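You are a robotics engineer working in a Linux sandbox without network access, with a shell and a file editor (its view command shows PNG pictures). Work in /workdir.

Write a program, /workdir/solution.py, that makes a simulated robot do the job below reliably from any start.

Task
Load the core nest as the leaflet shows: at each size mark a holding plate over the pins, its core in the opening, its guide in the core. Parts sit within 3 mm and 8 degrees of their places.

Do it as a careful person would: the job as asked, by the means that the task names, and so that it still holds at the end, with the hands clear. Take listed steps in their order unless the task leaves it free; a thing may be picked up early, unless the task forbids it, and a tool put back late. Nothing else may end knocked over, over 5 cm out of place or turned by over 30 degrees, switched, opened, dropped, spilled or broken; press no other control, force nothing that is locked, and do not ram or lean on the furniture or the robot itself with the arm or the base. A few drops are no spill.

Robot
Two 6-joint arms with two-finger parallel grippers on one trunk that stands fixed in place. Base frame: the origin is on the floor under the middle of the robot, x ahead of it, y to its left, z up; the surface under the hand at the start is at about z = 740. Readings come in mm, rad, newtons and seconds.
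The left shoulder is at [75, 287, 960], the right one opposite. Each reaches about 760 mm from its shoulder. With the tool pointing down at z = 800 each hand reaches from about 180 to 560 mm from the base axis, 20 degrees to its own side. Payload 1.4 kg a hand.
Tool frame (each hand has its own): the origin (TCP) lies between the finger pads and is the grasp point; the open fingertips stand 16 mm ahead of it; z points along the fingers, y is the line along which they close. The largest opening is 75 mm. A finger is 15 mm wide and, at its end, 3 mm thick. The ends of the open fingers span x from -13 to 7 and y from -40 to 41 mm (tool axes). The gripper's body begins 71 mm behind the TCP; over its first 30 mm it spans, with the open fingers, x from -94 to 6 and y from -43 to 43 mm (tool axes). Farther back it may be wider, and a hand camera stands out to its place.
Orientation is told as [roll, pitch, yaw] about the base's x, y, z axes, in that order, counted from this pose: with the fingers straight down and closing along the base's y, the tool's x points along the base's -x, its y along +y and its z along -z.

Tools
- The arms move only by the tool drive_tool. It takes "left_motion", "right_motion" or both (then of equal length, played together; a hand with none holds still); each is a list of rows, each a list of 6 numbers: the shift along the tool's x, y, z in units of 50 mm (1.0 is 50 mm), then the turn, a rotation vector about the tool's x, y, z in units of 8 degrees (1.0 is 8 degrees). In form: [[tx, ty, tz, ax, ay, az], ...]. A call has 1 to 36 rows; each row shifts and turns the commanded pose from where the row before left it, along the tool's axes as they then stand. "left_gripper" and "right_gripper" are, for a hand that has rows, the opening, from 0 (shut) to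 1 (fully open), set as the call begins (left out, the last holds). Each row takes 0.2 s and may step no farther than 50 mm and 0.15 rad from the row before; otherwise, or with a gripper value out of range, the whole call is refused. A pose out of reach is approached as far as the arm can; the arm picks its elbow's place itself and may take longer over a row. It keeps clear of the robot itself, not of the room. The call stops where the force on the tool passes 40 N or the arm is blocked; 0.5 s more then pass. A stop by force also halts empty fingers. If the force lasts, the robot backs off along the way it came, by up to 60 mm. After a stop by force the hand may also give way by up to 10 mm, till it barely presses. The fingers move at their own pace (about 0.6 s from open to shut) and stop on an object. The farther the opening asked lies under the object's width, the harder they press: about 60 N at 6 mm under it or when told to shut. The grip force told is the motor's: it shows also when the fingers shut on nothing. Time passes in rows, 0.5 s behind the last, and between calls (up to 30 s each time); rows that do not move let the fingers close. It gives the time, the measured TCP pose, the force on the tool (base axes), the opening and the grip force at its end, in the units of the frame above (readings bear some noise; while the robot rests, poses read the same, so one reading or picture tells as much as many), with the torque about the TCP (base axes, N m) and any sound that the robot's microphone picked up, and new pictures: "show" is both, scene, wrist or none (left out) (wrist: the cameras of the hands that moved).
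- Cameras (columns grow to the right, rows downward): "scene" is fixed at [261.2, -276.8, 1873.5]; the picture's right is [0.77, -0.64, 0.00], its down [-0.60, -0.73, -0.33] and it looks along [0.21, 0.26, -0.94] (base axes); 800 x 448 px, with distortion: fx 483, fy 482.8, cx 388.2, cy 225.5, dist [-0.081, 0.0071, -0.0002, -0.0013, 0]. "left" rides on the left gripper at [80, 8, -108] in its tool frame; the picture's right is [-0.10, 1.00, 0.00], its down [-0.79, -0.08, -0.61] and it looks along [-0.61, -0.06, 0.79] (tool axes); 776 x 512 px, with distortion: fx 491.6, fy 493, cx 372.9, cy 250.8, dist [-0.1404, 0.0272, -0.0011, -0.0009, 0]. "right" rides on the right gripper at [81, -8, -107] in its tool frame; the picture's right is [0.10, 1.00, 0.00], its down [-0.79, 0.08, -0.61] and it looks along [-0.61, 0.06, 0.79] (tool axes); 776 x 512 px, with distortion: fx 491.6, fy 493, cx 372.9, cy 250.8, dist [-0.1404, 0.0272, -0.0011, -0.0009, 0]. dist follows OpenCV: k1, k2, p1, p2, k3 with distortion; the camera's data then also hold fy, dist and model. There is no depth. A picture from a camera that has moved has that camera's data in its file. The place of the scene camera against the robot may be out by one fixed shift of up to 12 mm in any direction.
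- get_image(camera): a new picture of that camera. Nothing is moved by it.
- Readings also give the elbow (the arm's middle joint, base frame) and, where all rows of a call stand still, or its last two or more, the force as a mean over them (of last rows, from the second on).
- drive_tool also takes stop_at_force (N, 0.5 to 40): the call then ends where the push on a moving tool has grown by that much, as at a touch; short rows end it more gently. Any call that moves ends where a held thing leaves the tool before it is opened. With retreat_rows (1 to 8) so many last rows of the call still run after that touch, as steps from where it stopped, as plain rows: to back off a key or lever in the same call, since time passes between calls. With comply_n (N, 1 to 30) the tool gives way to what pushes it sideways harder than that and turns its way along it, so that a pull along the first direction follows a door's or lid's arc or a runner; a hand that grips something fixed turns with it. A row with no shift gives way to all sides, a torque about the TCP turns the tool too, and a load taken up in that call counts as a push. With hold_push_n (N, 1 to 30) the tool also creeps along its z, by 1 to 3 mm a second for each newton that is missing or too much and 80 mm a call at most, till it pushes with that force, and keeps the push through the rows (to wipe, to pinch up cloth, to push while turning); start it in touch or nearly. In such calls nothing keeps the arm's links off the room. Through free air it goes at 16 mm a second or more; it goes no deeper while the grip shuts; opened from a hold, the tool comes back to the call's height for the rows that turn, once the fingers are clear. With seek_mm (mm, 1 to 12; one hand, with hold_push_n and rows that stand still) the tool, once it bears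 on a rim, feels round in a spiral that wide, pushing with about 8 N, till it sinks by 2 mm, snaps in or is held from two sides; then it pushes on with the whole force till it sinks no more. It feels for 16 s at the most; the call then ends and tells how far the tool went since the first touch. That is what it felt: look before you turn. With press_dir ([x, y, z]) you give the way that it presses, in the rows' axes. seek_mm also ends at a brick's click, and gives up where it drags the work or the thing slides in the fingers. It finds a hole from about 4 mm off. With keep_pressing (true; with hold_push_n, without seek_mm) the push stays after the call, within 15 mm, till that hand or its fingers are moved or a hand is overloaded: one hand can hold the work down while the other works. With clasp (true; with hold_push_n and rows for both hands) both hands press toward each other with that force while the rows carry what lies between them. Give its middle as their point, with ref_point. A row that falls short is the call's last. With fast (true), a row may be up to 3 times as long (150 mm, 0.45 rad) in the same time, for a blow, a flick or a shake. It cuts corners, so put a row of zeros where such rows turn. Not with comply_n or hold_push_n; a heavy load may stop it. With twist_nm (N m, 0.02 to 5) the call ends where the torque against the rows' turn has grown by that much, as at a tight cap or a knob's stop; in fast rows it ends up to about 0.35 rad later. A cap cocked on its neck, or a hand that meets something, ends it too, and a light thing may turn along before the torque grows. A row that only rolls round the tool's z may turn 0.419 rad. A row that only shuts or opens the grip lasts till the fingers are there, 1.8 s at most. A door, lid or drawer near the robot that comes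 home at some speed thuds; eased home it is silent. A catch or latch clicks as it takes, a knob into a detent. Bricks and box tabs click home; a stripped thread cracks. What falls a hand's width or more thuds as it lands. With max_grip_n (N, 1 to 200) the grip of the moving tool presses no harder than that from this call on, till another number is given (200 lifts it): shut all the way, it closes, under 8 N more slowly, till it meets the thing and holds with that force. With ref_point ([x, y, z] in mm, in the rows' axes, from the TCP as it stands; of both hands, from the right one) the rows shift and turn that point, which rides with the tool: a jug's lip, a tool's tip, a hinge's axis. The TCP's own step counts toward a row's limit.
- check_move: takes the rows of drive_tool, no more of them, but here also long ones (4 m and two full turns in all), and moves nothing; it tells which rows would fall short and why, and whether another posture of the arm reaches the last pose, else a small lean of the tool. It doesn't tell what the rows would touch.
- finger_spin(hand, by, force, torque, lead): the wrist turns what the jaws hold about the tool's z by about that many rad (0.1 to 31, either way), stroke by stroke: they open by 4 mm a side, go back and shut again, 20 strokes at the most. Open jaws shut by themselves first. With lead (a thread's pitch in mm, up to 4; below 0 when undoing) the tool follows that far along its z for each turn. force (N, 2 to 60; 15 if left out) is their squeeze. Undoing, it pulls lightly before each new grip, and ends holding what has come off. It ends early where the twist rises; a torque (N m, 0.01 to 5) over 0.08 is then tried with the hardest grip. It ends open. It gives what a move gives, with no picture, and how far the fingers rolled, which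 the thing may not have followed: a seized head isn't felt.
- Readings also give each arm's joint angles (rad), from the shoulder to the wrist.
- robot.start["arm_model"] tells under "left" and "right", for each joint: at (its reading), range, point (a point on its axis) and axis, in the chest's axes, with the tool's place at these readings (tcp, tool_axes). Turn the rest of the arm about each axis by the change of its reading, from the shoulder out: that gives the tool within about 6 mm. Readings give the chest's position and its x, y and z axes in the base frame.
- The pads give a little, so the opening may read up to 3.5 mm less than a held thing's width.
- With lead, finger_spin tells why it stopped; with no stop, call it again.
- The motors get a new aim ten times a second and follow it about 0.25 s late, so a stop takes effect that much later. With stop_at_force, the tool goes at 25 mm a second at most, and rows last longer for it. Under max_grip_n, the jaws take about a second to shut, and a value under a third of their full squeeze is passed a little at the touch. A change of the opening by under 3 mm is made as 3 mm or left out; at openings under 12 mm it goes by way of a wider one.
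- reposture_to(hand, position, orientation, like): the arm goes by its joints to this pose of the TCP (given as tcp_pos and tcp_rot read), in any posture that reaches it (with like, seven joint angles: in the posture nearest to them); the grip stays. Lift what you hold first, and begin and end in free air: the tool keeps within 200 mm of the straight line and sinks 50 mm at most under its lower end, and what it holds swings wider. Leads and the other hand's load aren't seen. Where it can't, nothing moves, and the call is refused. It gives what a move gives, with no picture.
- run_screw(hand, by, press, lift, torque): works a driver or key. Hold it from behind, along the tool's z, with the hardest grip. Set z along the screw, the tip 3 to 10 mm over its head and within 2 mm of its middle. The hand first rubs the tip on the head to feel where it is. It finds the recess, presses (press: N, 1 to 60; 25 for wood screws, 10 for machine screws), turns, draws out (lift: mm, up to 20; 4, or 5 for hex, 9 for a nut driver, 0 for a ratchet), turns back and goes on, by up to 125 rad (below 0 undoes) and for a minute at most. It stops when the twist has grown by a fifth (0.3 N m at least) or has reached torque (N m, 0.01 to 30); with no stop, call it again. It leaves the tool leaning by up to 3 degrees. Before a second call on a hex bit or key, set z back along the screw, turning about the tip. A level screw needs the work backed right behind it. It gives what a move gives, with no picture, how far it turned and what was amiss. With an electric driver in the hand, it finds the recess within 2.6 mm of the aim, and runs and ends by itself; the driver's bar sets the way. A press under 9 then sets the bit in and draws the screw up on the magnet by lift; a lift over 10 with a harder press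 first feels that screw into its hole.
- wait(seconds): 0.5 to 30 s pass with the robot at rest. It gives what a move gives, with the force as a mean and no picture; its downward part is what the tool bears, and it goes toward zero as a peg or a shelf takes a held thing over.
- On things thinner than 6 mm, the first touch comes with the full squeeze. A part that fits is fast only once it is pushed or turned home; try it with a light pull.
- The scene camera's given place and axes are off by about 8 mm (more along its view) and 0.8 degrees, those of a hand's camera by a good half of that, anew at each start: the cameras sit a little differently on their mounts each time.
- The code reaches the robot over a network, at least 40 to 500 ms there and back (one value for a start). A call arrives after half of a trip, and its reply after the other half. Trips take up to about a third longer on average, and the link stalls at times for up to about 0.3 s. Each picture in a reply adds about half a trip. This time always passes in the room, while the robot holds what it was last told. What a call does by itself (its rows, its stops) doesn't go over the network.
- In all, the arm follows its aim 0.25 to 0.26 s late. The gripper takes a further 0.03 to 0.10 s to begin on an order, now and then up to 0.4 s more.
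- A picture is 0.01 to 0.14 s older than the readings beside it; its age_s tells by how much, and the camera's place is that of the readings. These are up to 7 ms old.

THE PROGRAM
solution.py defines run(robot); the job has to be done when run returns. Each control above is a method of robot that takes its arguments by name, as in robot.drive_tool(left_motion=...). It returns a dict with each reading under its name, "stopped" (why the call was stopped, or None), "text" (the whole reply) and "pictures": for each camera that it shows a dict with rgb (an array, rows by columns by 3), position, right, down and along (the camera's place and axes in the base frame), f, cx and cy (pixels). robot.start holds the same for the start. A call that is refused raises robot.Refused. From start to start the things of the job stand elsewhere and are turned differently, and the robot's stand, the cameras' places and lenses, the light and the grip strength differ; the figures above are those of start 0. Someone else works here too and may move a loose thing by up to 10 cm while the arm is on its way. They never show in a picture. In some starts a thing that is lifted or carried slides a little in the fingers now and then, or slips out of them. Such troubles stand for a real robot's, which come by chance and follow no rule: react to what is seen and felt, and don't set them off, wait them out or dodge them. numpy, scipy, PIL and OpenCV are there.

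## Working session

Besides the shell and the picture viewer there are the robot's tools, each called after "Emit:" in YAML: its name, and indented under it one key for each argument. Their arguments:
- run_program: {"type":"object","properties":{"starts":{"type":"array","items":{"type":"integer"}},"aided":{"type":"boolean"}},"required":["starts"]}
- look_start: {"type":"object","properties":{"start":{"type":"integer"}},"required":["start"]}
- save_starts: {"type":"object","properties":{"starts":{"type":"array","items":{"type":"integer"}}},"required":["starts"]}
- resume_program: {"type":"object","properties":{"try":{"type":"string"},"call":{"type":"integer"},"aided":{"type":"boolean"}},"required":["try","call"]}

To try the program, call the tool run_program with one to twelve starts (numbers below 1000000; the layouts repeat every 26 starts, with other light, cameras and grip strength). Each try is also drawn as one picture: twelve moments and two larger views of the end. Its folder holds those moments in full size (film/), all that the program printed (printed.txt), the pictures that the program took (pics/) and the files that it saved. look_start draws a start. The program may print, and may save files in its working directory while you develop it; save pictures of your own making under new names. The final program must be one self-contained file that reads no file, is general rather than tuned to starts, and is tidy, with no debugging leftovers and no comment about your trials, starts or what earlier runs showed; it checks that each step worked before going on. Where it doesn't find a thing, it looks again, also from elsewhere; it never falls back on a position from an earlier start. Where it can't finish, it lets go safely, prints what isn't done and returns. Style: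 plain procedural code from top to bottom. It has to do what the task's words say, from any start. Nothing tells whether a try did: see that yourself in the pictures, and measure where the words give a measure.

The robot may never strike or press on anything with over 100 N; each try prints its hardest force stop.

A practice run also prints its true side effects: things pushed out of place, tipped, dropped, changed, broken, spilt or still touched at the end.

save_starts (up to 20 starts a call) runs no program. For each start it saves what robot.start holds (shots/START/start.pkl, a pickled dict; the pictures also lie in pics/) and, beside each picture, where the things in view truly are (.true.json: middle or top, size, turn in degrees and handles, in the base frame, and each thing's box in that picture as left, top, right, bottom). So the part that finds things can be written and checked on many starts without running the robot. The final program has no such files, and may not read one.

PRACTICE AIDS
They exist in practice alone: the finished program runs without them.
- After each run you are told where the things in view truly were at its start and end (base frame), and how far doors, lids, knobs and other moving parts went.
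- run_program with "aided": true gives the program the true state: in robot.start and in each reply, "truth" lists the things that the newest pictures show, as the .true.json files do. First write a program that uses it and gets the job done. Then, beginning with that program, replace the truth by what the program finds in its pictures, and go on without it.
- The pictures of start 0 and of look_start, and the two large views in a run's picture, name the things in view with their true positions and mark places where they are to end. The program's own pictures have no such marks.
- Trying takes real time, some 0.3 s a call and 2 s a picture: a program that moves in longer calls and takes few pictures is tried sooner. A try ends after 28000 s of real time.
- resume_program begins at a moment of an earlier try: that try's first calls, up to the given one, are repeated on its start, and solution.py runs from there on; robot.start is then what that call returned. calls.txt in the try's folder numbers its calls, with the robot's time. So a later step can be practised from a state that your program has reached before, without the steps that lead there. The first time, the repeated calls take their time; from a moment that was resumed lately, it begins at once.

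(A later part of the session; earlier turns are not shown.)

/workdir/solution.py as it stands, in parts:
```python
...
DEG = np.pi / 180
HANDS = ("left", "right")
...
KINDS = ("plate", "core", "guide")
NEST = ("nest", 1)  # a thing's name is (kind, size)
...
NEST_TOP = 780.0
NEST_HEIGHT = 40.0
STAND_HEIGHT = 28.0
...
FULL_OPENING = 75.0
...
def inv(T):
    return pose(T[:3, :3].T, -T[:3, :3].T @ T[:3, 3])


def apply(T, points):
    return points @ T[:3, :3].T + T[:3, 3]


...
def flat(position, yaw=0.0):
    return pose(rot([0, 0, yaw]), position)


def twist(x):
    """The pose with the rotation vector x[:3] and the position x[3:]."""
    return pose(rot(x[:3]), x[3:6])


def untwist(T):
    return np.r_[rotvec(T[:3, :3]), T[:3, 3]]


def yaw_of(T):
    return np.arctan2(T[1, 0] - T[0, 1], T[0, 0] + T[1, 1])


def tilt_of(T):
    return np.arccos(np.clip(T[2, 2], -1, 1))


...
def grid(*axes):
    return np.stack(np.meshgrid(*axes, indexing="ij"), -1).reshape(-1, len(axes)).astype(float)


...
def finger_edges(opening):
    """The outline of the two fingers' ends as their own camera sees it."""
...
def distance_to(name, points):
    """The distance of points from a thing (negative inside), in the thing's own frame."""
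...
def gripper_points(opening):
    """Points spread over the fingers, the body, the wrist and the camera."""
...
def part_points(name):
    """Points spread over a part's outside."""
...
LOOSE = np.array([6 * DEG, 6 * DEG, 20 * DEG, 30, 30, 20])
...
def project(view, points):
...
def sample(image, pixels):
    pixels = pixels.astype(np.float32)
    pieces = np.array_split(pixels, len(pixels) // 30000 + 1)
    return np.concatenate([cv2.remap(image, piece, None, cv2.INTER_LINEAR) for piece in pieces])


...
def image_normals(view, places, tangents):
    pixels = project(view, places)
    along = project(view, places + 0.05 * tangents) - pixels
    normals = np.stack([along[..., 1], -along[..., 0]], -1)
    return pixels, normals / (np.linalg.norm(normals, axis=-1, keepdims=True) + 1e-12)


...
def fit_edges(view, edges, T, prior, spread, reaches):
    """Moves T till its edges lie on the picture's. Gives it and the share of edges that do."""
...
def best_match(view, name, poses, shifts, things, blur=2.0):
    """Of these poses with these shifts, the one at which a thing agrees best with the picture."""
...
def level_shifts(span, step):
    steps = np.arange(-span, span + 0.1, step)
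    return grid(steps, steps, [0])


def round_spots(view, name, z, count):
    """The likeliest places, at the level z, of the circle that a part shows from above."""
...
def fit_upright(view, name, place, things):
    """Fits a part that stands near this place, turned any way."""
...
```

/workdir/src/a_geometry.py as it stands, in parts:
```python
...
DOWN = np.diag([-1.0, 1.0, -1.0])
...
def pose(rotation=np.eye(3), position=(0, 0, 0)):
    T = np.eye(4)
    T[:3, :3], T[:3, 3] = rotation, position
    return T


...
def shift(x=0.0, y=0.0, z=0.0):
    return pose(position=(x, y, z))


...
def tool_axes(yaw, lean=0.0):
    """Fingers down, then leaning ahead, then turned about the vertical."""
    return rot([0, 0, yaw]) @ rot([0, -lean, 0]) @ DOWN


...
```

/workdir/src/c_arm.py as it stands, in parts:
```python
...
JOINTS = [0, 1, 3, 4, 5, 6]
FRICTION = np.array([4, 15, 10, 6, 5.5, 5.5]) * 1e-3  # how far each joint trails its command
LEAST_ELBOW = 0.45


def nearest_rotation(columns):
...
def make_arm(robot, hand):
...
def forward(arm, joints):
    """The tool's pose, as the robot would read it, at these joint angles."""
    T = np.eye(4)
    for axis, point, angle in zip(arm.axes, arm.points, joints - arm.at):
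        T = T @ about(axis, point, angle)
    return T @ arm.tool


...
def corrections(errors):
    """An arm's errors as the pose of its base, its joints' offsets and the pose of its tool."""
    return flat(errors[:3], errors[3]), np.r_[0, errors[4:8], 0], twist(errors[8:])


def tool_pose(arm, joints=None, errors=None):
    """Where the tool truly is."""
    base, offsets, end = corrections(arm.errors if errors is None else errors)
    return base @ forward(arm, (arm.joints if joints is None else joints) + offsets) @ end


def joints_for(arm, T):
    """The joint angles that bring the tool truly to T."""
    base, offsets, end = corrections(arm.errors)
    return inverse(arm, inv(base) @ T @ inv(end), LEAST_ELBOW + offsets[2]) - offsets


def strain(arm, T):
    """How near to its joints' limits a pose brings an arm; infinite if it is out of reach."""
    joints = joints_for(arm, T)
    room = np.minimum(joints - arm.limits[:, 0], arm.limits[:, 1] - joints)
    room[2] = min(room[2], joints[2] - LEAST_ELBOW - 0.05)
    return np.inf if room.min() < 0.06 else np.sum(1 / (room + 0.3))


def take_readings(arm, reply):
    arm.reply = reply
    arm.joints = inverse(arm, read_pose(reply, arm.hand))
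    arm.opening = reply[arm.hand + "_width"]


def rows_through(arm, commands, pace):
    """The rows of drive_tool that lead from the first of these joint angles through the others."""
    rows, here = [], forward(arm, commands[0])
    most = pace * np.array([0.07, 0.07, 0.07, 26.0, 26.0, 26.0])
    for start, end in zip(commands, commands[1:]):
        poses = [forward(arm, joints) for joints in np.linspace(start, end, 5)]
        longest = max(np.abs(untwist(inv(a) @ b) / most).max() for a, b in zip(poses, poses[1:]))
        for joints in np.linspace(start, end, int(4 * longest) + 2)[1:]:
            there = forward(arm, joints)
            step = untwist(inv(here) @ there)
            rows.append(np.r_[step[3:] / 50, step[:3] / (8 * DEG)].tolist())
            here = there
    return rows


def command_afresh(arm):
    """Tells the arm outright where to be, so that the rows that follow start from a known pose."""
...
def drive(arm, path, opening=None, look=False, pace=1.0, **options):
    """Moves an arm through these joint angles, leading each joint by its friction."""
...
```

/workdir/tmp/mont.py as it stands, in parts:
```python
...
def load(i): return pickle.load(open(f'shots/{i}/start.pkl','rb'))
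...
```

```bash
cd /workdir; head -c 1500 runs/007_start2/printed.txt; cat > dev/x2.py <<'E'

import pickle
np.set_printoptions(precision=1, suppress=True, linewidth=200)
def run(robot):
    log={}
    hand,sg='right',-1
    arm=make_arm(robot,hand); command_afresh(arm)
    T=pose(tool_axes(0,.1),(480,sg*120,850)); q=joints_for(arm,T); up=joints_for(arm,shift(z=20)@T)-q
    back=np.where(up<0,-1,1)*np.maximum(np.abs(up),2*FRICTION)
    drive(arm,[q+back,q],opening=0)
    def note(k): log.setdefault(k,[]).append(np.r_[(arm.goal-arm.joints)*1e3,forward(arm,arm.joints)[:3,3]-forward(arm,arm.goal)[:3,3],np.array(arm.reply[hand+'_joint angles'])[JOINTS]*1e3])
    for k in range(12): drive(arm,[q+back,q+.3*back,q]); note('fast')
    for k in range(12): drive(arm,[q+back]+[q+s*back for s in np.linspace(.9,0,10)]); note('slow')
    for k in range(12): drive(arm,[q+back]+[q+s*back for s in (.6,.4,.25,.15,.08,.04,.02,0)]); note('ease')
    for k in range(12): drive(arm,[q+back,q+.3*back,q,q,q,q,q]); note('still')
    for k in range(12): drive(arm,[q]); note('zero')
    for k in range(12): drive(arm,[q+back,q+.3*back]); drive(arm,[q+s*back for s in (.2,.1,0)]); note('two')
    for k in range(20): drive(arm,[arm.goal+np.array([0,0,0,1.5e-3,0,0])]); note('wrist')
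    for k in range(20): drive(arm,[arm.goal+np.array([0,1.5e-3,0,0,0,0])]); note('shoulder')
    for k in range(20): drive(arm,[arm.goal+np.array([1.5e-3,0,0,0,0,0])]); note('base')
    def rep(j):
        P=forward(arm,j); turn = Rotation.from_matrix(P[:3, :3] @ DOWN).as_euler("xyz")
        take_readings(arm,robot.reposture_to(hand=hand,position=P[:3,3].tolist(),orientation=turn.tolist(),like=arm.reply[hand+'_joint angles'])); arm.goal=j
    for k in range(10): rep(q+1.5*back); rep(q); note('repost')
    pickle.dump(log,open('x2.pkl','wb'))
E
cat src/a_geometry.py src/b_vision.py src/c_arm.py dev/x2.py > solution.py
```

```text
time: 0.9
left_tcp_pos: [295.5, 407.0, 975.6]
left_tcp_rot: [0.007, 0.005, 0.004]
left_wrist_force: [-0.5, 0.0, 0.7]
left_torque: [0.01, 0.01, -0.03]
left_width: 75.0
left_grip_force: 0.0
left_joint a
afresh [ 0.1  0.4 -0.4  0.  -0.   0.1]
stroke [ -2.7   3.9 -11.8   3.7   0.2  -3.8] [-2.3 -0.6 -1.1] [ 386.  887. 1063. 1105. 1609.  386.]
stroke [-1.5  2.7 -7.8  4.  -0.  -4.5] [-1.1 -0.5 -0.7] [ 384.  887. 1061. 1103. 1607.  386.]
stroke [-2.7  1.1 -8.8  3.1 -0.6 -2.9] [-1.9 -0.6 -1.6] [ 384.  888. 1059. 1105. 1607.  382.]
stroke [ -1.7   1.3 -15.6   2.1   4.5  -4.1] [-4.  -0.2 -3. ] [ 384.  887. 1070. 1105. 1604.  384.]
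stroke [-0.5 -6.8  0.6 -1.2  2.8 -2.7] [-1.1 -0.4 -2.8] [ 384.  895. 1051. 1108. 1606.  384.]
stroke [-1.7  5.5 -9.7  3.   2.3 -3.7] [-1.7 -0.7  0.1] [ 384.  885. 1059. 1107. 1607.  384.]
stroke [ 2.2  3.4 -0.9 -5.1  4.3  0.1] [-0.9  0.7  1.4] [ 380.  887. 1052. 1112. 1602.  380.]
stroke [  1.7   5.7 -11.5   5.7   5.4  -0.3] [-1.1  0.3 -0.2] [ 380.  883. 1065. 1101. 1604.  380.]
press 790 [337.6  59.7 789.1] [-1.1, 1.1, 0.6] None
press 784 [337.6  59.4 783.2] [-0.2, 0.8, 1.7] None
press 778 [338.2  59.6 777.3] [0.2, 0.8, 1.2] None
press 772 [338.3  58.7 771.8] [-1.6, 0.7, 1.5] None
press 766 [338.7  58.5 765.6] [1.9, -1.1, 0.7] None
press 760 [338.7  58.6 759.8] [0.8, -0.5, 1.9] None
press 754 [338.6  58.7 757.7] [-0.3, 0.8, 4.1] None
press 748 [338.4  58.5 757.3] [0.0, 1.6, 7.9] None
press 742 [338.4  58.3 756.7] [-0.5, 1.4, 10.7] None
press 736 [338.4  58.3 
```

Emit:
run_program:
  starts: [2]

```text
start 2: the program ran to its end; ended at 281 s after 166 calls; force stops 0; side effects: none; picture: runs/008_start2/film.png
truly, at the start (base frame, mm): small bore holding plate middle [464.0, 233.0, 773.0], turned -78.0 degrees; small square core middle [554.0, -562.0, 753.0], turned 66.0 degrees; small bore guide middle [327.0, -427.0, 762.0], turned 15.0 degrees; medium bore holding plate middle [464.0, 367.0, 773.0], turned -110.0 degrees; medium square core middle [584.0, -340.0, 753.0], turned -68.0 degrees; medium bore guide middle [454.0, -346.0, 762.0], turned -162.0 degrees; large bore holding plate middle [571.0, 310.0, 773.0], turned -67.0 degrees; large square core middle [596.0, -445.0, 753.0], turned 102.0 degrees; large bore guide middle [455.0, -444.0, 762.0], turned -123.0 degrees; coil keeper middle [505.0, -715.0, 749.0], turned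 -90.0 degrees
truly, at the end (base frame, mm): small bore holding plate middle [464.0, 233.0, 773.0], turned -78.0 degrees; small square core middle [554.0, -562.0, 753.0], turned 66.0 degrees; medium bore holding plate middle [464.0, 367.0, 773.0], turned -110.0 degrees; medium square core middle [584.0, -340.0, 753.0], turned -68.0 degrees; large bore holding plate middle [571.0, 310.0, 773.0], turned -67.0 degrees; large square core middle [596.0, -445.0, 753.0], turned 102.0 degrees; leaflet middle [778.0, 45.0, 873.0], turned -95.0 degrees
```

```bash
cd /workdir; python3 - <<'E'
import pickle,numpy as np
np.set_printoptions(precision=1, suppress=True, linewidth=200)
L=pickle.load(open('runs/008_start2/x2.pkl','rb'))
for k,v in L.items():
    v=np.array(v); print(k,'mean',v.mean(0)[:9],'sd',v.std(0))
for k in ('zero','wrist','shoulder','base'): print(k); print(np.array(L[k])[::2])
E
```

```text
fast mean [ 1.6 -3.8 -1.3  0.2  0.7  0.8 -0.4 -0.9 -2. ] sd [ 1.7  7.2 12.   7.4  1.8  2.5  0.9  0.8  1.1  1.6  7.3 12.   6.9  1.1  2.5]
slow mean [-2.6 -5.2  4.8 -7.4 -1.4 -0.1 -1.3  0.5 -1. ] sd [1.4 4.4 9.2 8.  2.4 1.6 0.9 0.6 1.  1.  4.6 9.4 7.8 2.5 1.4]
ease mean [  7.5  -5.7  13.1 -19.1  -2.4  -1.   -0.1  -4.1   0.9] sd [1.9 4.8 8.7 5.9 1.6 2.  0.4 0.9 0.8 1.5 4.5 8.7 5.8 1.9 1.9]
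still mean [  9.5  -3.   10.1 -16.3  -1.5  -0.1   0.4  -4.8   1.3] sd [1.7 5.4 9.8 6.3 1.9 2.2 0.9 0.7 1.1 1.4 5.3 9.6 6.  1.9 2.3]
zero mean [ 12.   -9.8  15.1 -18.5  -1.8   0.7   0.9  -5.9  -0.5] sd [0.3 1.  1.3 0.7 0.6 0.5 0.1 0.1 0.2 0.9 0.7 0.  0.  0.  0. ]
two mean [ 11.3  -8.3  18.9 -22.9  -0.9   0.5   0.8  -5.4   1.2] sd [1.7 4.5 7.1 5.8 1.9 2.3 0.8 0.6 0.8 2.  4.4 6.6 5.4 1.7 2.5]
wrist mean [ 11.5 -19.7  27.  -38.4  -0.    3.   -1.8  -6.4  -1.4] sd [ 0.5  1.8  4.6  4.6  0.9  0.4  0.7  0.3  0.6  1.   1.8  5.1 10.7  0.4  0. ]
shoulder mean [ 12.1 -13.   24.9 -39.8  -0.1   2.5  -1.8  -6.7   1.2] sd [0.7 4.8 6.3 5.1 0.7 1.2 0.5 0.3 1.  0.9 7.5 5.6 4.9 0.8 0.7]
base mean [ 11.4 -13.6  19.6 -37.9   3.5   3.2  -3.1  -6.2  -0.2] sd [0.8 1.2 3.1 3.2 0.7 1.1 0.5 0.3 0.4 8.5 1.  1.9 2.3 0.9 1. ]
repost mean [-3.7 17.9  5.1  0.  -3.9 -4.   2.6  2.4  9. ] sd [0.9 2.6 4.7 3.4 2.1 1.7 0.3 0.4 0.6 0.9 2.9 4.1 3.  2.7 1.4]
zero
[[  11.9   -8.7   14.   -17.4   -0.4    1.4    0.9   -5.6   -0.2  372.   899.  1035.  1127.  1609.   379. ]
 [  11.5   -9.4   15.1  -18.4   -2.4    0.     0.9   -5.7   -0.3  372.   901.  1035.  1127.  1609.   379. ]
 [  11.7   -9.3   14.4  -17.9   -2.4    0.2    0.9   -5.8   -0.4  370.   901.  1035.  1127.  1609.   379. ]
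 [  11.9   -9.9   15.   -18.8   -2.     0.4    0.8   -5.9   -0.5  370.   901.  1035.  1127.  1609.   379. ]
 [  12.1   -9.8   14.4  -18.3   -1.9    0.6    0.8   -6.    -0.6  370.   901.  1035.  1127.  1609.   379. ]
 [  12.4  -11.8   17.7  -19.6   -1.9    0.9    1.2   -6.    -0.7  370.   901.  1035.  1127.  1609.   379. ]]
wrist
[[  10.1  -18.2   30.7  -36.4   -1.4    2.3   -0.4   -5.5   -0.1  372.   906.  1023.  1143.  1609.   379. ]
 [  11.   -17.7   22.1  -36.6   -0.1    2.9   -2.5   -6.5   -1.8  372.   906.  1031.  1147.  1607.   379. ]
 [  11.1  -16.1   15.9  -29.9    0.3    2.9   -2.4   -6.4   -2.6  372.   906.  1037.  1145.  1607.   379. ]
 [  11.5  -21.1   29.9  -43.4    0.1    3.2   -2.3   -6.6   -1.3  372.   909.  1023.  1161.  1607.   379. ]
 [  11.5  -21.2   29.6  -40.1    0.1    3.2   -1.7   -6.4   -1.5  370.   909.  1025.  1159.  1607.   379. ]
 [  12.   -21.7   31.9  -47.     1.2    3.5   -2.7   -6.8   -0.9  372.   911.  1019.  1171.  1607.   379. ]
 [  12.1  -22.2   33.1  -44.8    1.2    3.6   -1.9   -6.5   -0.9  370.   911.  1019.  1171.  1607.   379. ]
 [  11.4  -19.5   27.9  -36.4    0.1    2.9   -1.1   -6.1   -1.2  372.   909.  1023.  1168.  1607.   379. ]
 [  11.6  -19.5   27.5  -35.7   -1.1    3.1   -0.9   -6.3   -1.2  370.   911.  1021.  1171.  1607.   379. ]
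 [  11.6  -20.1   25.1  -35.1   -1.1    3.    -1.5   -6.5   -2.   370.   911.  1023.  1175.  1607.   379. ]]
shoulder
[[  12.2  -20.2   29.6  -40.1    0.4    3.5   -1.5   -6.5   -0.9  370.   911.  1023.  1178.  1607.   379. ]
 [  12.2  -18.3   29.7  -44.9   -0.5    3.4   -2.3   -7.     0.1  370.   913.  1021.  1183.  1607.   379. ]
 [  12.   -15.5   30.1  -45.    -0.5    3.2   -2.    -6.8    1.4  370.   913.  1021.  1183.  1607.   379. ]
 [  11.8  -10.2   22.2  -36.     0.2    3.1   -1.4   -6.3    1.6  370.   911.  1026.  1176.  1607.   379. ]
 [  13.2   -8.    17.3  -33.     1.4    4.5   -1.6   -6.9    1.4  370.   911.  1033.  1171.  1607.   377. ]
 [  11.3   -4.3   11.1  -28.7   -1.5    2.5   -2.    -6.6    1.5  370.   911.  1040.  1166.  1607.   379. ]
 [  11.9  -17.3   30.9  -43.8   -0.2    3.1   -1.7   -6.5    0.8  370.   925.  1023.  1180.  1609.   379. ]
 [  11.9  -13.9   29.7  -43.    -0.2    3.    -1.4   -6.4    2.   370.   925.  1025.  1180.  1609.   379. ]
 [  13.3   -9.1   21.   -37.2    0.1    0.4   -1.6   -7.     2.   370.   925.  1030.  1176.  1607.   379. ]
 [  13.6   -7.    22.   -37.2    0.2    0.8   -1.1   -6.9    3.   368.   925.  1030.  1176.  1607.   379. ]]
base
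[[  11.8  -13.8   22.5  -37.8    3.5    1.4   -2.3   -6.     0.4  372.   932.  1030.  1175.  1604.   379. ]
 [  10.3  -13.1   22.   -38.7    1.6    1.9   -2.7   -5.8    0.6  377.   932.  1031.  1175.  1606.   379. ]
 [  12.5  -13.5   19.8  -37.4    3.3    3.1   -2.8   -6.6   -0.1  379.   932.  1033.  1175.  1606.   379. ]
 [  12.4  -13.3   19.3  -37.3    3.3    2.    -2.8   -6.6   -0.1  380.   932.  1033.  1175.  1606.   379. ]
 [  12.2  -13.4   19.2  -36.6    4.2    3.8   -2.8   -6.4   -0.2  384.   932.  1033.  1173.  1604.   377. ]
 [  10.7  -12.1   16.4  -37.3    4.     5.3   -3.8   -6.2   -0.2  389.   934.  1033.  1176.  1604.   377. ]
 [  10.4  -14.8   21.8  -42.3    3.9    3.    -3.8   -6.    -0.   393.   934.  1031.  1178.  1604.   377. ]
 [  11.6  -15.7   23.   -42.6    3.9    3.1   -3.4   -6.5   -0.1  394.   934.  1031.  1178.  1604.   377. ]
 [  11.3  -15.1   21.5  -41.8    3.9    1.9   -3.6   -6.4   -0.2  396.   934.  1031.  1178.  1604.   379. ]
 [  11.8  -11.5   12.4  -31.7    4.2    4.4   -3.2   -6.5   -1.   400.   932.  1037.  1171.  1604.   377. ]]
```

```bash
cd /workdir; python3 - <<'E'
import pickle,numpy as np
np.set_printoptions(precision=1, suppress=True, linewidth=200)
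L=pickle.load(open('runs/008_start2/x2.pkl','rb'))
for k in ('repost','fast','still'): print(k); print(np.array(L[k]))
E
tail -22 runs/008_start2/calls.txt | head -8
```

```text
repost
[[  -6.1   21.4    2.3    2.8   -6.8   -3.     2.6    3.     9.8  389.   867.  1049.  1105.  1614.   384. ]
 [  -4.    14.3   10.3   -3.7   -7.    -5.1    2.9    2.1    8.7  387.   874.  1042.  1112.  1616.   386. ]
 [  -3.2   18.8    2.3    2.8   -4.9   -4.1    2.8    2.     8.7  386.   871.  1049.  1107.  1613.   386. ]
 [  -3.2   18.5   -0.4    3.9   -4.4   -6.2    2.3    2.     7.9  386.   871.  1051.  1105.  1613.   386. ]
 [  -3.2   18.3    8.3   -3.7   -2.3   -4.2    2.6    2.4   10.   386.   869.  1045.  1110.  1609.   386. ]
 [  -3.6   12.8   14.2   -5.9   -3.9   -5.7    3.1    2.6    9.   386.   878.  1037.  1114.  1611.   386. ]
 [  -3.2   17.6    3.7    0.4   -5.2   -5.3    2.5    1.9    8.5  386.   873.  1047.  1108.  1614.   387. ]
 [  -4.1   18.9    4.9    1.7   -1.    -3.     2.8    3.1    9.4  386.   871.  1047.  1107.  1609.   384. ]
 [  -3.3   16.9    7.6   -2.3   -3.7   -0.4    2.7    2.1    9.2  386.   874.  1042.  1112.  1613.   382. ]
 [  -3.6   21.5   -2.     4.1   -0.2   -2.6    1.9    2.6    8.9  386.   871.  1049.  1107.  1607.   384. ]]
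fast
[[  -2.2  -14.5    8.8   -4.7   -1.5   -2.6   -0.6    0.7   -4.2  384.   904.  1044.  1112.  1609.   384. ]
 [   1.   -16.    20.6  -11.     0.5    0.7    1.3    0.1   -2.   382.   904.  1033.  1117.  1607.   380. ]
 [   0.8    6.8  -22.9   14.3    0.7   -0.3   -1.9   -1.    -2.6  382.   881.  1077.  1093.  1607.   380. ]
 [  -0.1   -4.     4.7   -3.3   -1.2   -1.1    0.1   -0.1   -0.6  382.   894.  1045.  1112.  1607.   384. ]
 [   0.1   -4.     3.2   -1.6   -0.7    4.     0.1   -0.3   -1.   382.   895.  1047.  1110.  1607.   377. ]
 [   2.2    4.3  -18.5   12.2    0.7   -0.9   -1.2   -1.4   -2.6  380.   887.  1068.  1098.  1607.   382. ]
 [   3.4   -4.1    4.9   -2.5    1.1    3.3    0.8   -1.3   -0.6  379.   894.  1045.  1110.  1607.   379. ]
 [   2.7   -7.4    2.2   -6.4    0.6    2.3   -1.2   -1.8   -2.6  380.   897.  1049.  1114.  1606.   379. ]
 [   3.8   -2.2   -6.8    1.6    5.7    5.5   -1.3   -1.6   -2.5  379.   892.  1058.  1107.  1604.   377. ]
 [   3.9  -10.1    6.5   -5.4    1.7    1.6   -0.    -1.7   -2.8  379.   899.  1047.  1112.  1606.   379. ]
 [   1.2   -2.    -4.     2.1    1.2   -2.9   -0.6   -0.5   -1.8  382.   890.  1058.  1105.  1607.   384. ]
 [   2.3    7.4  -14.1    7.7   -0.3    0.4   -0.7   -1.5   -0.2  380.   881.  1066.  1100.  1607.   379. ]]
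still
[[   7.9    0.3    2.2  -10.    -2.5   -1.4   -0.1   -4.3    0.8  375.   888.  1052.  1115.  1611.   382. ]
 [   7.3    3.7   -1.9  -11.3    0.5   -1.    -1.4   -4.     1.4  375.   887.  1052.  1119.  1609.   384. ]
 [   7.9    2.3    0.9  -10.7   -2.5   -1.4   -0.4   -4.4    1.4  375.   885.  1052.  1117.  1611.   382. ]
 [  11.4   -8.5   20.   -19.8   -1.7    4.     1.9   -5.3    1.3  372.   897.  1035.  1126.  1609.   377. ]
 [  10.9   -3.4   15.5  -20.1    1.4    3.6    0.9   -4.9    2.5  372.   892.  1038.  1126.  1607.   377. ]
 [  11.1    1.1    1.6  -10.8   -4.3   -0.2    0.3   -6.1    1.   372.   888.  1051.  1119.  1613.   380. ]
 [  10.1   -1.6   10.8  -16.2   -1.5   -0.2    0.8   -4.9    2.1  372.   890.  1042.  1122.  1609.   382. ]
 [   6.9   -5.     5.3  -11.2   -5.6   -3.5   -0.1   -4.3   -0.8  375.   894.  1047.  1119.  1613.   384. ]
 [   8.1    4.4    4.   -13.3   -1.4   -1.    -0.    -4.2    3.1  375.   885.  1049.  1121.  1611.   382. ]
 [   9.1  -13.8   33.8  -32.1   -0.6   -1.3    1.6   -3.9    2.4  374.   902.  1019.  1138.  1609.   382. ]
 [  11.    -6.4   14.2  -21.7    0.1   -1.5   -0.    -5.3    0.9  372.   894.  1040.  1127.  1607.   382. ]
 [  11.8   -8.6   14.4  -17.7   -0.3    2.4    0.9   -5.6   -0.1  372.   899.  1035.  1127.  1609.   379. ]]
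145 258.7 s drive_tool
146 259.7 s drive_tool
147 260.8 s reposture_to
148 261.8 s reposture_to
149 262.9 s reposture_to
150 264.0 s reposture_to
151 265.0 s reposture_to
152 266.1 s reposture_to
```

```bash
cd /workdir; python3 - <<'E'
import re
s=open('src/c_arm.py').read()
s=s.replace('''            step = untwist(inv(here) @ there)
            rows.append(np.r_[step[3:] / 50, step[:3] / (8 * DEG)].tolist())
            here = there
''','''            step = np.round(untwist(inv(here) @ there) / ROW_UNITS, 3)
            rows.append(np.roll(step, 3).tolist())
            here = here @ twist(step * ROW_UNITS)
''').replace('''            there = forward(arm, joints)
            step = np.round(untwist(inv(here) @ there) / ROW_UNITS, 3)''','''            step = np.round(untwist(inv(here) @ forward(arm, joints)) / ROW_UNITS, 3)''').replace('''LEAST_ELBOW = 0.45
''','''LEAST_ELBOW = 0.45
ROW_UNITS = np.array([8 * DEG] * 3 + [50.0] * 3)
''')
open('src/c_arm.py','w').write(s)
E
cat > src/d_room.py <<'E'


# ---------------------------------------------------------------- getting about

TABLE = NEST_TOP - NEST_HEIGHT
TRAVEL_LEVEL = TABLE + 56  # above the guides and the plates on their stand


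def lifted(T, height):
    return shift(z=height) @ T


def carried_points(arm, opening):
    """Points over the gripper and what it holds, in the tool frame."""
    points = [gripper_points(opening)]
    if arm.held:
        points.append(apply(arm.in_hand, part_points(arm.held)))
    return np.vstack(points)


def clearance(job, points, spared=()):
    """How far these points stay from the robot's trunk, the leaflet and the known things."""
    x, y, z = points.T
    gaps = [np.maximum(x - 165, z - 930).min()]
    if NEST in job.things:
        ahead, aside, up = (points - job.things[NEST][:3, 3]).T
        gaps.append(np.maximum(105 + 0.4 * up - ahead, np.abs(aside - 75) - 270).min())
    gaps += [distance_to(name, apply(inv(T), points)).min()
             for name, T in job.things.items() if name not in spared]
    return min(gaps)


def straight(arm, start, end):
    """The joint angles along a straight line between two poses."""
    step = untwist(inv(start) @ end)
    count = int(np.linalg.norm(step[3:]) / 14) + 1
    return [joints_for(arm, start @ twist(step * share))
            for share in np.linspace(0, 1, count + 1)[1:]]


def travel(job, arm, goal, opening=None, look=False):
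    """Brings the tool to a pose in free air, over whatever lies between."""
    start = tool_pose(arm, arm.goal)
    points = carried_points(arm, arm.opening if opening is None else max(opening, arm.opening))
    for level in TRAVEL_LEVEL + np.arange(0, 160, 15):
        first, last = (lifted(T, max(0, level - apply(T, points)[:, 2].min()))
                       for T in (start, goal))
        across = np.linspace(joints_for(arm, first), joints_for(arm, last), 15)
        swept = np.vstack([apply(tool_pose(arm, joints), points) for joints in across[1:-1]])
        if swept[:, 2].min() > TRAVEL_LEVEL - 3 and clearance(job, swept, [arm.held]) > 14:
            break
    path = straight(arm, start, first) + [across[-1]] + straight(arm, last, goal)
    return drive(arm, path, opening, look)


def park(job, arm):
    aside = 300 if arm.hand == "left" else -300
    base = corrections(arm.errors)[0]
    travel(job, arm, base @ pose(DOWN, (290, aside, 960)), look=not arm.sightings)


def take_turn(job, arm):
    """Moves the other arm out of the way."""
    if job.working not in (None, arm):
        park(job, job.working)
    job.working = arm


def look(arm):
    """What the hand's camera sees now."""
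    pictures = arm.reply.get("pictures") or {}
    if arm.hand not in pictures:
        pictures = arm.robot.get_image(camera=arm.hand)["pictures"]
    return make_view(pictures[arm.hand], tool_pose(arm), arm.mount, arm.opening)


def lookout(job, arm, place, distance, yaw, lean):
    """The pose from which the camera sees a place past the fingers, if the arm can get there."""
    axes = tool_axes(yaw, lean)
    T = pose(axes, place - axes @ (arm.mount[:3, 3] + distance * np.array([-0.44, 0, 0.9])))
    points = apply(T, gripper_points(0))
    clear = points[:, 2].min() > TRAVEL_LEVEL + 20 and clearance(job, points) > 25
    return T if clear and np.isfinite(strain(arm, T)) else None


def look_at(job, arm, place, distance, turn=0.0):
    """Takes a picture of a place from as steeply above as the arm can; None if it cannot."""
    toward = place - arm.points[0]
    for lean in np.array([0, 8, -8, 16, -16, 24, 32, 40]) * DEG:
        T = lookout(job, arm, place, distance, np.arctan2(toward[1], toward[0]) + turn, lean)
        if T is not None:
            take_turn(job, arm)
            travel(job, arm, T, 0, look=True)
            return look(arm)
    return None


# ---------------------------------------------------------------- calibration

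ERROR_SPREAD = np.r_[40, 40, 6, 8 * DEG, [2.5 * DEG] * 4, [3 * DEG] * 3, [6] * 3]
SIGHTING_SPREAD = np.r_[[0.25 * DEG] * 3, [0.8] * 3]


def find_fingers(arm, picture):
    """Where the camera truly sits, judged by the open fingers, and how well they fit."""
    view, edges = make_view(picture, pose(), arm.mount, FULL_OPENING), finger_edges(FULL_OPENING)
    pixels, normals = image_normals(view, edges[:, :3], edges[:, 3:6])
    darker = project(view, edges[:, :3] + 0.05 * edges[:, 6:9]) - pixels
    inward = 3 * normals * np.sign((darker * normals).sum(1, keepdims=True))
    shifts = grid(*[np.arange(-16, 16.1, 1.25)] * 3)
    pixels = project(view, edges[:, :3] + shifts[:, None])
    brightness = np.log(view.rgb.max(2) + 0.04)
    contrast = sample(brightness, pixels - inward) - sample(brightness, pixels + inward)
    T = shift(*shifts[np.clip(contrast, -0.3, 0.3).mean(1).argmax()])
    T, quality = fit_edges(view, edges, T, T, np.array([1e-4] * 3 + [3] * 3), (4, 3, 2))
    return inv(T) @ arm.mount, quality


def calibrate_camera(job, arm):
    """Parks the arm and fixes its camera's place by the better of two pictures."""
    pictures = [arm.robot.start["pictures"][arm.hand]]
    command_afresh(arm)
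    park(job, arm)
    pictures.append(look(arm).picture)
    arm.mount = max((find_fingers(arm, picture) for picture in pictures), key=lambda f: f[1])[0]


def find_nest(job, view, near, span):
    """Fits the nest within this span of a pose; None if it is not there."""
    turns = [near @ flat((0, 0, 0), yaw) for yaw in np.arange(-15, 16, 3) * DEG]
    T = best_match(view, NEST, turns, level_shifts(span, 5), {}, blur=4.0)
    fit = fit_thing(view, NEST, T, {}, LOOSE, reach=18)
    fit = fit_thing(view, NEST, fit.pose, {}, LOOSE, reach=5)
    return fit.pose if fit.quality > 0.55 and fit.count > 70 else None


def add_sighting(job, arm, view, seen):
    """Refits the arm's errors to all its sightings of the nest, this one included."""
    def misfit(errors):
        gaps = [untwist(inv(job.things[NEST]) @ tool_pose(arm, joints, errors) @ nest)
                for joints, nest in arm.sightings]
        return np.r_[(gaps / SIGHTING_SPREAD).ravel(), errors / ERROR_SPREAD]

    arm.sightings.append((arm.joints, inv(view.tool) @ seen))
    arm.errors = least_squares(misfit, arm.errors, x_scale=ERROR_SPREAD, loss="soft_l1").x


def search_nest(job):
    """Looks over the middle of the table till the nest is found."""
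    for x, y in ((510, 0), (510, 150), (510, -150), (420, 60), (600, -60), (510, 300), (510, -300)):
        for arm in sorted(job.arms, key=lambda arm: abs(arm.points[0, 1] - y)):
            place = np.array([x, y, NEST_TOP])
            view = look_at(job, arm, place, 330, np.arctan2(arm.points[0, 1] - y, 700))
            seen = view and find_nest(job, view, flat(place, -90 * DEG), 130)
            if seen is not None:
                job.things[NEST] = flat((*seen[:2, 3], NEST_TOP), yaw_of(seen))
                return True
    return False


def calibrate_arm(job, arm):
    """Views the nest from postures that differ widely, and so learns the arm's errors."""
    nest = job.things[NEST]
    toward = nest[:3, 3] - arm.points[0]
    facing = np.arctan2(toward[1], toward[0]) / 2
    poses = [lookout(job, arm, apply(nest, np.array([x, 0, 0])), distance, facing + turn, lean)
             for x, distance, turn, lean in grid((-50, 50), (320, 250, 190),
                                                 (0, -35 * DEG, 35 * DEG), (0, 0.2, 0.4, 0.55))]
    poses = [T for T in poses if T is not None]
    postures = np.array([joints_for(arm, T) for T in poses]) * (1, 1, 1, 1, 1, 0.5)
    novelty = np.full(len(poses), np.inf)
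    take_turn(job, arm)
    for _ in range(min(12, len(poses))):
        chosen = novelty.argmax()
        novelty = np.minimum(novelty, np.linalg.norm(postures - postures[chosen], axis=1))
        travel(job, arm, poses[chosen], 0, look=True)
        view = look(arm)
        seen = find_nest(job, view, nest, 25 if arm.sightings else 75)
        if seen is not None:
            add_sighting(job, arm, view, seen)
        if len(arm.sightings) == 6:
            break
    return len(arm.sightings) >= 3


# ---------------------------------------------------------------- finding the parts

QUALITY = {"nest": 0.5, "plate": 0.66, "core": 0.6, "guide": 0.52}  # the least that counts as seen
LEVELS = {"plate": (TABLE + STAND_HEIGHT, TABLE), "core": (TABLE,), "guide": (TABLE,)}

# Places to look at, from the nest: first where the parts are laid out, then all around.
LEFT_PLACES = ((0, 380), (0, 260), (0, 480), (100, 380), (-130, 330), (-130, 120))
RIGHT_PLACES = ((-130, -300), (40, -320), (-110, -470), (60, -470), (-170, -90), (190, -360),
                (-220, -400), (-60, -220), (0, -580))


def is_seen(name, fit):
    return fit.quality >= QUALITY[name[0]] and fit.count >= 45


def spot_parts(job, view, names):
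    """Looks for these parts all over a picture. Notes and gives those that it finds."""
    found = []
    for name in names:
        kind = name[0]
        others = {other: T for other, T in job.things.items() if other not in names or other in found}
        places = [place for z in LEVELS[kind] for place in round_spots(view, name, z, 4)]
        for place in places:
            if any(np.linalg.norm(T[:2, 3] - place[:2]) < 20 for T in others.values()):
                continue
            fit = fit_upright(view, name, place, others)
            if is_seen(name, fit) and all(
                    fit_upright(view, (kind, size), place, others).quality < fit.quality - 0.08
                    for size in range(3) if size != name[1]):
                job.things[name] = fit.pose
                found.append(name)
                break
    return found


def survey(job, names):
    """Looks from place to place till these parts are all found. Gives those that are not."""
    missing = list(names)
    places = RIGHT_PLACES + LEFT_PLACES
    if all(kind == "plate" for kind, _ in names):
        places = LEFT_PLACES + RIGHT_PLACES
    for x, y in places:
        place = job.things[NEST][:3, 3] + (x, y, -NEST_HEIGHT)
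        view = look_at(job, job.arms[int(place[1] < 0)], place, 330)
        if view:
            found = spot_parts(job, view, missing)
            missing = [name for name in missing if name not in found]
        if not missing:
            break
    return missing
E
cat > dev/debug.py <<'E'


# ================================================================ development only
import pickle, time, traceback
np.set_printoptions(precision=1, suppress=True, linewidth=200)
LOG = []; STATE = SimpleNamespace(call=0, t=0.0, view=0, quiet=0)
def say(*a): print('[%d %.0fs]' % (STATE.call, STATE.t), *a, flush=True)
def fmt(T): return '%s yaw %.1f tilt %.1f' % (T[:3, 3], yaw_of(T) / DEG, tilt_of(T) / DEG)
class Spy:
    def __init__(self, robot): self.robot = robot; self.start = robot.start; self.Refused = robot.Refused
    def __getattr__(self, name):
        def call(**kw):
            r = getattr(self.robot, name)(**kw)
            STATE.call += 1; STATE.t = r.get('time', STATE.t)
            for p in (r.get('pictures') or {}).values(): p['call'] = STATE.call
            LOG.append(('call', STATE.call, name, kw, {k: v for k, v in r.items() if k != 'pictures'}))
            if r.get('stopped'): say('STOPPED', name, r['stopped'])
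            return r
        return call
_make_view = make_view
def make_view(picture, tool, mount, opening):
    v = _make_view(picture, tool, mount, opening); STATE.view += 1; v.id = STATE.view
    LOG.append(('view', v.id, picture.get('call', 0), 'left' if mount[1, 3] > 0 else 'right', {k: x for k, x in picture.items() if k != 'rgb'}, tool, mount, opening))
    return v
_fit_thing = fit_thing
def fit_thing(view, name, T, things, *a, **k):
    f = _fit_thing(view, name, T, things, *a, **k)
    LOG.append(('fit', view.id, name, T, dict(things), a, k, f.pose, f.quality, f.count))
    return f
_find_fingers = find_fingers
def find_fingers(arm, picture):
    m, q = _find_fingers(arm, picture); say('fingers', arm.hand, m[:3, 3], '%.2f' % q); return m, q
_add_sighting = add_sighting
def add_sighting(job, arm, view, seen):
    before = untwist(inv(job.things[NEST]) @ seen); _add_sighting(job, arm, view, seen)
    say('sighting', arm.hand, 'q %.2f n %d' % LOG[-1][-2:], 'off', before[:3] / DEG, before[3:])
_spot_parts = spot_parts
def spot_parts(job, view, names):
    t = time.process_time(); found = _spot_parts(job, view, names)
    for n in found:
        q = [l for l in LOG if l[0] == 'fit' and l[7] is job.things[n]]
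        say('spotted', n, fmt(job.things[n]), 'q %.2f n %d' % q[-1][-2:] if q else '')
    say('spot took %.1f' % (time.process_time() - t)); return found
def guarded(main):
    def run(robot):
        try: main(Spy(robot))
        except Exception: traceback.print_exc(file=__import__('sys').stdout)
        pickle.dump(LOG, open('log.pkl', 'wb'))
    return run
E
cat > dev/x3.py <<'E'

def prepare(robot):
    job = SimpleNamespace(arms=[make_arm(robot, hand) for hand in HANDS], things={}, working=None)
    for arm in job.arms: calibrate_camera(job, arm)
    assert search_nest(job); say('nest', fmt(job.things[NEST]))
    for arm in job.arms:
        calibrate_arm(job, arm); e = arm.errors; say('errors', e[:3], e[3:11] / DEG, e[11:])
    return job
def main(robot):
    job = prepare(robot)
    say('missing', survey(job, [(k, s) for k in KINDS[1:] for s in range(3)]))
    say('missing', survey(job, [('plate', s) for s in range(3)]))
run = guarded(main)
E
cat src/*.py dev/debug.py dev/x3.py > solution.py; python3 -c "import solution"
```

```text
(no output)
```

Emit:
run_program:
  starts: [0,12]

```text
start 0: the program ran to its end; ended at 126 s after 36 calls; force stops 0; side effects: none; picture: runs/009_start0/film.png
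truly, at the start (base frame, mm): small bore holding plate middle [464.0, 283.0, 773.0], turned -78.0 degrees; small square core middle [518.0, -347.0, 753.0], turned 23.0 degrees; small bore guide middle [510.0, -468.0, 762.0], turned -125.0 degrees; medium bore holding plate middle [531.0, 443.0, 773.0], turned -110.0 degrees; medium square core middle [598.0, -288.0, 753.0], turned 8.0 degrees; medium bore guide middle [398.0, -262.0, 762.0], turned -110.0 degrees; large bore holding plate middle [586.0, 316.0, 773.0], turned -74.0 degrees; large square core middle [794.0, -316.0, 753.0], turned 25.0 degrees; large bore guide middle [392.0, -339.0, 762.0], turned -56.0 degrees; coil keeper middle [505.0, -665.0, 749.0], turned -90.0 degrees
truly, at the end (base frame, mm): small bore holding plate middle [464.0, 283.0, 773.0], turned -78.0 degrees; small square core middle [518.0, -347.0, 753.0], turned 23.0 degrees; small bore guide middle [510.0, -468.0, 762.0], turned -125.0 degrees; medium bore holding plate middle [531.0, 443.0, 773.0], turned -110.0 degrees; medium square core middle [598.0, -288.0, 753.0], turned 8.0 degrees; medium bore guide middle [398.0, -262.0, 762.0], turned -110.0 degrees; large bore holding plate middle [586.0, 316.0, 773.0], turned -74.0 degrees; large square core middle [794.0, -316.0, 753.0], turned 25.0 degrees; large bore guide middle [392.0, -339.0, 762.0], turned -56.0 degrees; leaflet middle [780.0, 7.0, 873.0], turned -82.0 degrees
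[2 4s] fingers left [ 74.6  12.4 -99.4] 0.38
[2 4s] fingers left [ 74.6  12.4 -99.3] 0.55
[4 8s] fingers right [  79.2   -6.6 -113.6] 0.67
[4 8s] fingers right [  79.1   -6.6 -113.1] 0.59
[5 12s] nest [504.8 -40.1 780. ] yaw -91.6 tilt 0.0
[6 15s] sighting left q 1.00 n 226 off [ 1.4 -1.8  0.1] [-2.   0.9  4.9]
[7 18s] sighting left q 0.97 n 205 off [1.4 0.6 0.3] [-0.7  2.5  3.2]
[8 21s] sighting left q 0.99 n 226 off [ 0.2 -0.1  0. ] [ 0.8 -0.7  1.4]
[9 24s] sighting left q 0.94 n 122 off [ 0.1 -0.3  0. ] [-1.7  0.2  0.9]
[10 27s] sighting left q 0.94 n 143 off [ 0.2  0.  -0.1] [ 1.5 -1.9  1.3]
[11 30s] sighting left q 0.96 n 143 off [0.  0.1 0.2] [-2.8 -0.4  1.2]
[11 30s] errors [10.8 -3.1  1.5] [-1.3  0.3  0.6  1.3  0.5 -0.1  0.2 -1.1] [ 1.6 -1.  -1.8]
[13 40s] sighting right q 1.00 n 224 off [-0.6  0.2  2.8] [-16.7  -2.7  -0.8]
[14 43s] sighting right q 0.97 n 211 off [ 0.7  0.4 -0.3] [-2.8  1.9  1.9]
[15 48s] sighting right q 1.00 n 248 off [-0.1 -0.3 -0. ] [-0.5  0.3  0.8]
[16 53s] sighting right q 0.99 n 137 off [-0.1  0.4 -0.1] [ 0.4 -0.3  0.4]
[17 56s] sighting right q 0.97 n 243 off [ 0.1 -0.  -0. ] [-0.9  0.3  0.3]
[18 60s] sighting right q 0.99 n 243 off [-0.1  0.1 -0. ] [ 0.5 -0.   1.3]
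[18 60s] errors [-0.8 -3.   2.6] [-1.3  0.2  0.6 -1.1  0.9 -0.2  0.1  1.2] [ 0.4  1.4 -1.1]
[19 64s] spotted ('guide', 0) [ 501.6 -488.6  736.7] yaw 6.5 tilt 0.7 q 0.60 n 96
[19 64s] spotted ('guide', 1) [ 392.5 -276.7  736.1] yaw -0.0 tilt 0.9 q 0.76 n 86
[19 64s] spotted ('guide', 2) [ 385.1 -354.7  736.2] yaw 0.1 tilt 0.6 q 0.78 n 79
[19 64s] spot took 0.9
[20 68s] spot took 0.6
[21 71s] spot took 0.6
[22 74s] spot took 0.7
[23 79s] spot took 0.6
[24 84s] spotted ('core', 1) [ 591.7 -310.2  737.5] yaw 6.6 tilt 0.6 q 0.94 n 99
[24 84s] spot took 0.6
[25 88s] spot took 0.4
[26 92s] spot took 0.3
[27 96s] spot took 0.5
[29 102s] spot took 0.5
[30 105s] spot took 0.5
[31 108s] spot took 0.5
[32 111s] spot took 0.5
[33 115s] spot took 0.5
[34 118s] spot took 0.4
[34 118s] missing [('core', 0), ('core', 2)]
[35 122s] spotted ('plate', 0) [470.4 270.5 767. ] yaw 100.4 tilt 0.3 q 0.92 n 167
[35 122s] spotted ('plate', 1) [541.1 428.9 767.3] yaw 68.7 tilt 0.3 q 0.95 n 170
[35 122s] spot took 1.2
[36 126s] spotted ('plate', 2) [594.2 299.4 767.2] yaw 103.9 tilt 0.4 q 0.98 n 170
[36 126s] spot took 0.4
[36 126s] missing []

start 12: the program ran to its end; ended at 135 s after 41 calls; force stops 0; side effects: none; picture: runs/009_start12/film.png
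truly, at the start (base frame, mm): small bore holding plate middle [464.0, 483.0, 773.0], turned -78.0 degrees; small square core middle [492.0, -98.0, 753.0], turned 52.0 degrees; small bore guide middle [392.0, -179.0, 762.0], turned 38.0 degrees; medium bore holding plate middle [486.0, 611.0, 773.0], turned -92.0 degrees; medium square core middle [585.0, -98.0, 753.0], turned -93.0 degrees; medium bore guide middle [291.0, 98.0, 762.0], turned -100.0 degrees; large bore holding plate middle [585.0, 517.0, 773.0], turned -60.0 degrees; large square core middle [695.0, -195.0, 753.0], turned 20.0 degrees; large bore guide middle [544.0, -197.0, 762.0], turned 165.0 degrees; coil keeper middle [505.0, -465.0, 749.0], turned -90.0 degrees; blue coil middle [505.0, -565.0, 750.0], turned 16.0 degrees; red coil middle [490.0, -650.0, 750.0], turned -30.0 degrees; red coil middle [605.0, -470.0, 750.0], turned 16.0 degrees; yellow coil middle [595.0, -550.0, 750.0], turned 39.0 degrees; yellow coil middle [585.0, -635.0, 750.0], turned -30.0 degrees
truly, at the end (base frame, mm): small bore holding plate middle [464.0, 483.0, 773.0], turned -78.0 degrees; small square core middle [492.0, -98.0, 753.0], turned 52.0 degrees; small bore guide middle [392.0, -179.0, 762.0], turned 38.0 degrees; medium bore holding plate middle [486.0, 611.0, 773.0], turned -92.0 degrees; medium square core middle [585.0, -98.0, 753.0], turned -93.0 degrees; medium bore guide middle [291.0, 98.0, 762.0], turned -100.0 degrees; large bore holding plate middle [585.0, 517.0, 773.0], turned -60.0 degrees; large square core middle [695.0, -195.0, 753.0], turned 20.0 degrees; large bore guide middle [544.0, -197.0, 762.0], turned 165.0 degrees; coil keeper middle [505.0, -465.0, 749.0], turned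 -90.0 degrees; blue coil middle [505.0, -565.0, 750.0], turned 16.0 degrees; red coil middle [605.0, -470.0, 750.0], turned 16.0 degrees
[2 2s] fingers left [ 70.4   9.9 -97.9] 0.27
[2 2s] fingers left [  78.2    5.2 -106.7] 0.62
[4 6s] fingers right [  77.3   -7.  -102.1] 0.82
[4 6s] fingers right [  77.4   -7.  -102.1] 0.76
[9 27s] nest [511.2 163.4 780. ] yaw -93.0 tilt 0.0
[10 29s] sighting left q 1.00 n 248 off [ 2.7 -0.5  0.2] [-3.9 -2.2  6.5]
[11 31s] sighting left q 1.00 n 245 off [0.1 1.1 0.3] [1.3 0.8 3.3]
[12 34s] sighting left q 0.99 n 165 off [-0.1  0.1  0. ] [-0.5 -1.5  0.6]
[13 38s] sighting left q 0.98 n 240 off [-0.5 -1.   0.3] [ 0.9 -4.9 -1. ]
[14 43s] sighting left q 0.97 n 230 off [ 0.2 -0.4  0.1] [-1.6  0.3  0.1]
[15 48s] sighting left q 1.00 n 238 off [-0.2  0.  -0.2] [0.2 0.8 0.2]
[15 48s] errors [11.7 16.1 -0.8] [-3.1 -0.3  1.5  1.5  0.2 -0.2  0.1 -2.9] [-0.4 -2.4 -3.1]
[17 58s] sighting right q 1.00 n 215 off [-0.5  1.7  1.4] [-14.6  -9.2   4.4]
[18 61s] sighting right q 0.90 n 214 off [-0.4 -0.1 -0.2] [-1.1  5.  -3.2]
[19 63s] sighting right q 0.84 n 175 off [0.  0.1 0.2] [-1.5 -4.5 -0.8]
[20 66s] sighting right q 0.96 n 239 off [-0.2 -0.1 -0. ] [-1.2 -1.9  0.2]
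[21 69s] sighting right q 0.97 n 132 off [-0.   0.3 -0.1] [1.7 3.1 0.3]
[22 71s] sighting right q 0.96 n 193 off [-0.1  0.   0. ] [ 0.3  0.1 -1.4]
[22 71s] errors [-3.1 15.6  1.6] [-3.5  0.7  0.4 -0.6  0.1  0.1 -0.  -2.5] [-2.  -1.4 -1.5]
[23 74s] spotted ('guide', 0) [ 379.3 -188.3  737.4] yaw 10.7 tilt 1.2 q 0.69 n 81
[23 74s] spotted ('guide', 1) [292.5 100.4 730.5] yaw -0.5 tilt 0.3 q 0.70 n 94
[23 74s] spotted ('guide', 2) [ 529.8 -214.   735.8] yaw -0.6 tilt 0.2 q 0.68 n 93
[23 74s] spot took 1.0
[24 78s] spot took 0.6
[25 81s] spot took 0.7
[26 84s] spot took 0.8
[28 91s] spot took 0.6
[30 98s] spotted ('core', 1) [ 575.1 -118.2  734.4] yaw 84.3 tilt 0.5 q 1.00 n 115
[30 98s] spotted ('core', 2) [ 680.3 -220.4  735. ] yaw 17.8 tilt 0.5 q 0.93 n 145
[30 98s] spot took 0.8
[31 103s] spot took 0.2
[32 106s] spot took 0.2
[33 110s] spot took 0.3
[35 117s] spot took 0.3
[36 119s] spot took 0.2
[37 122s] spot took 0.3
[38 125s] spot took 0.2
[39 128s] spot took 0.3
[40 131s] spot took 0.2
[40 131s] missing [('core', 0)]
[41 135s] spotted ('plate', 0) [488.4 475.1 766. ] yaw 98.9 tilt 0.5 q 0.95 n 153
[41 135s] spotted ('plate', 1) [517.  601.6 767.1] yaw 84.8 tilt 0.5 q 0.99 n 147
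[41 135s] spotted ('plate', 2) [611.1 502.6 765.6] yaw 117.4 tilt 0.6 q 0.97 n 117
[41 135s] spot took 1.3
[41 135s] missing []
```

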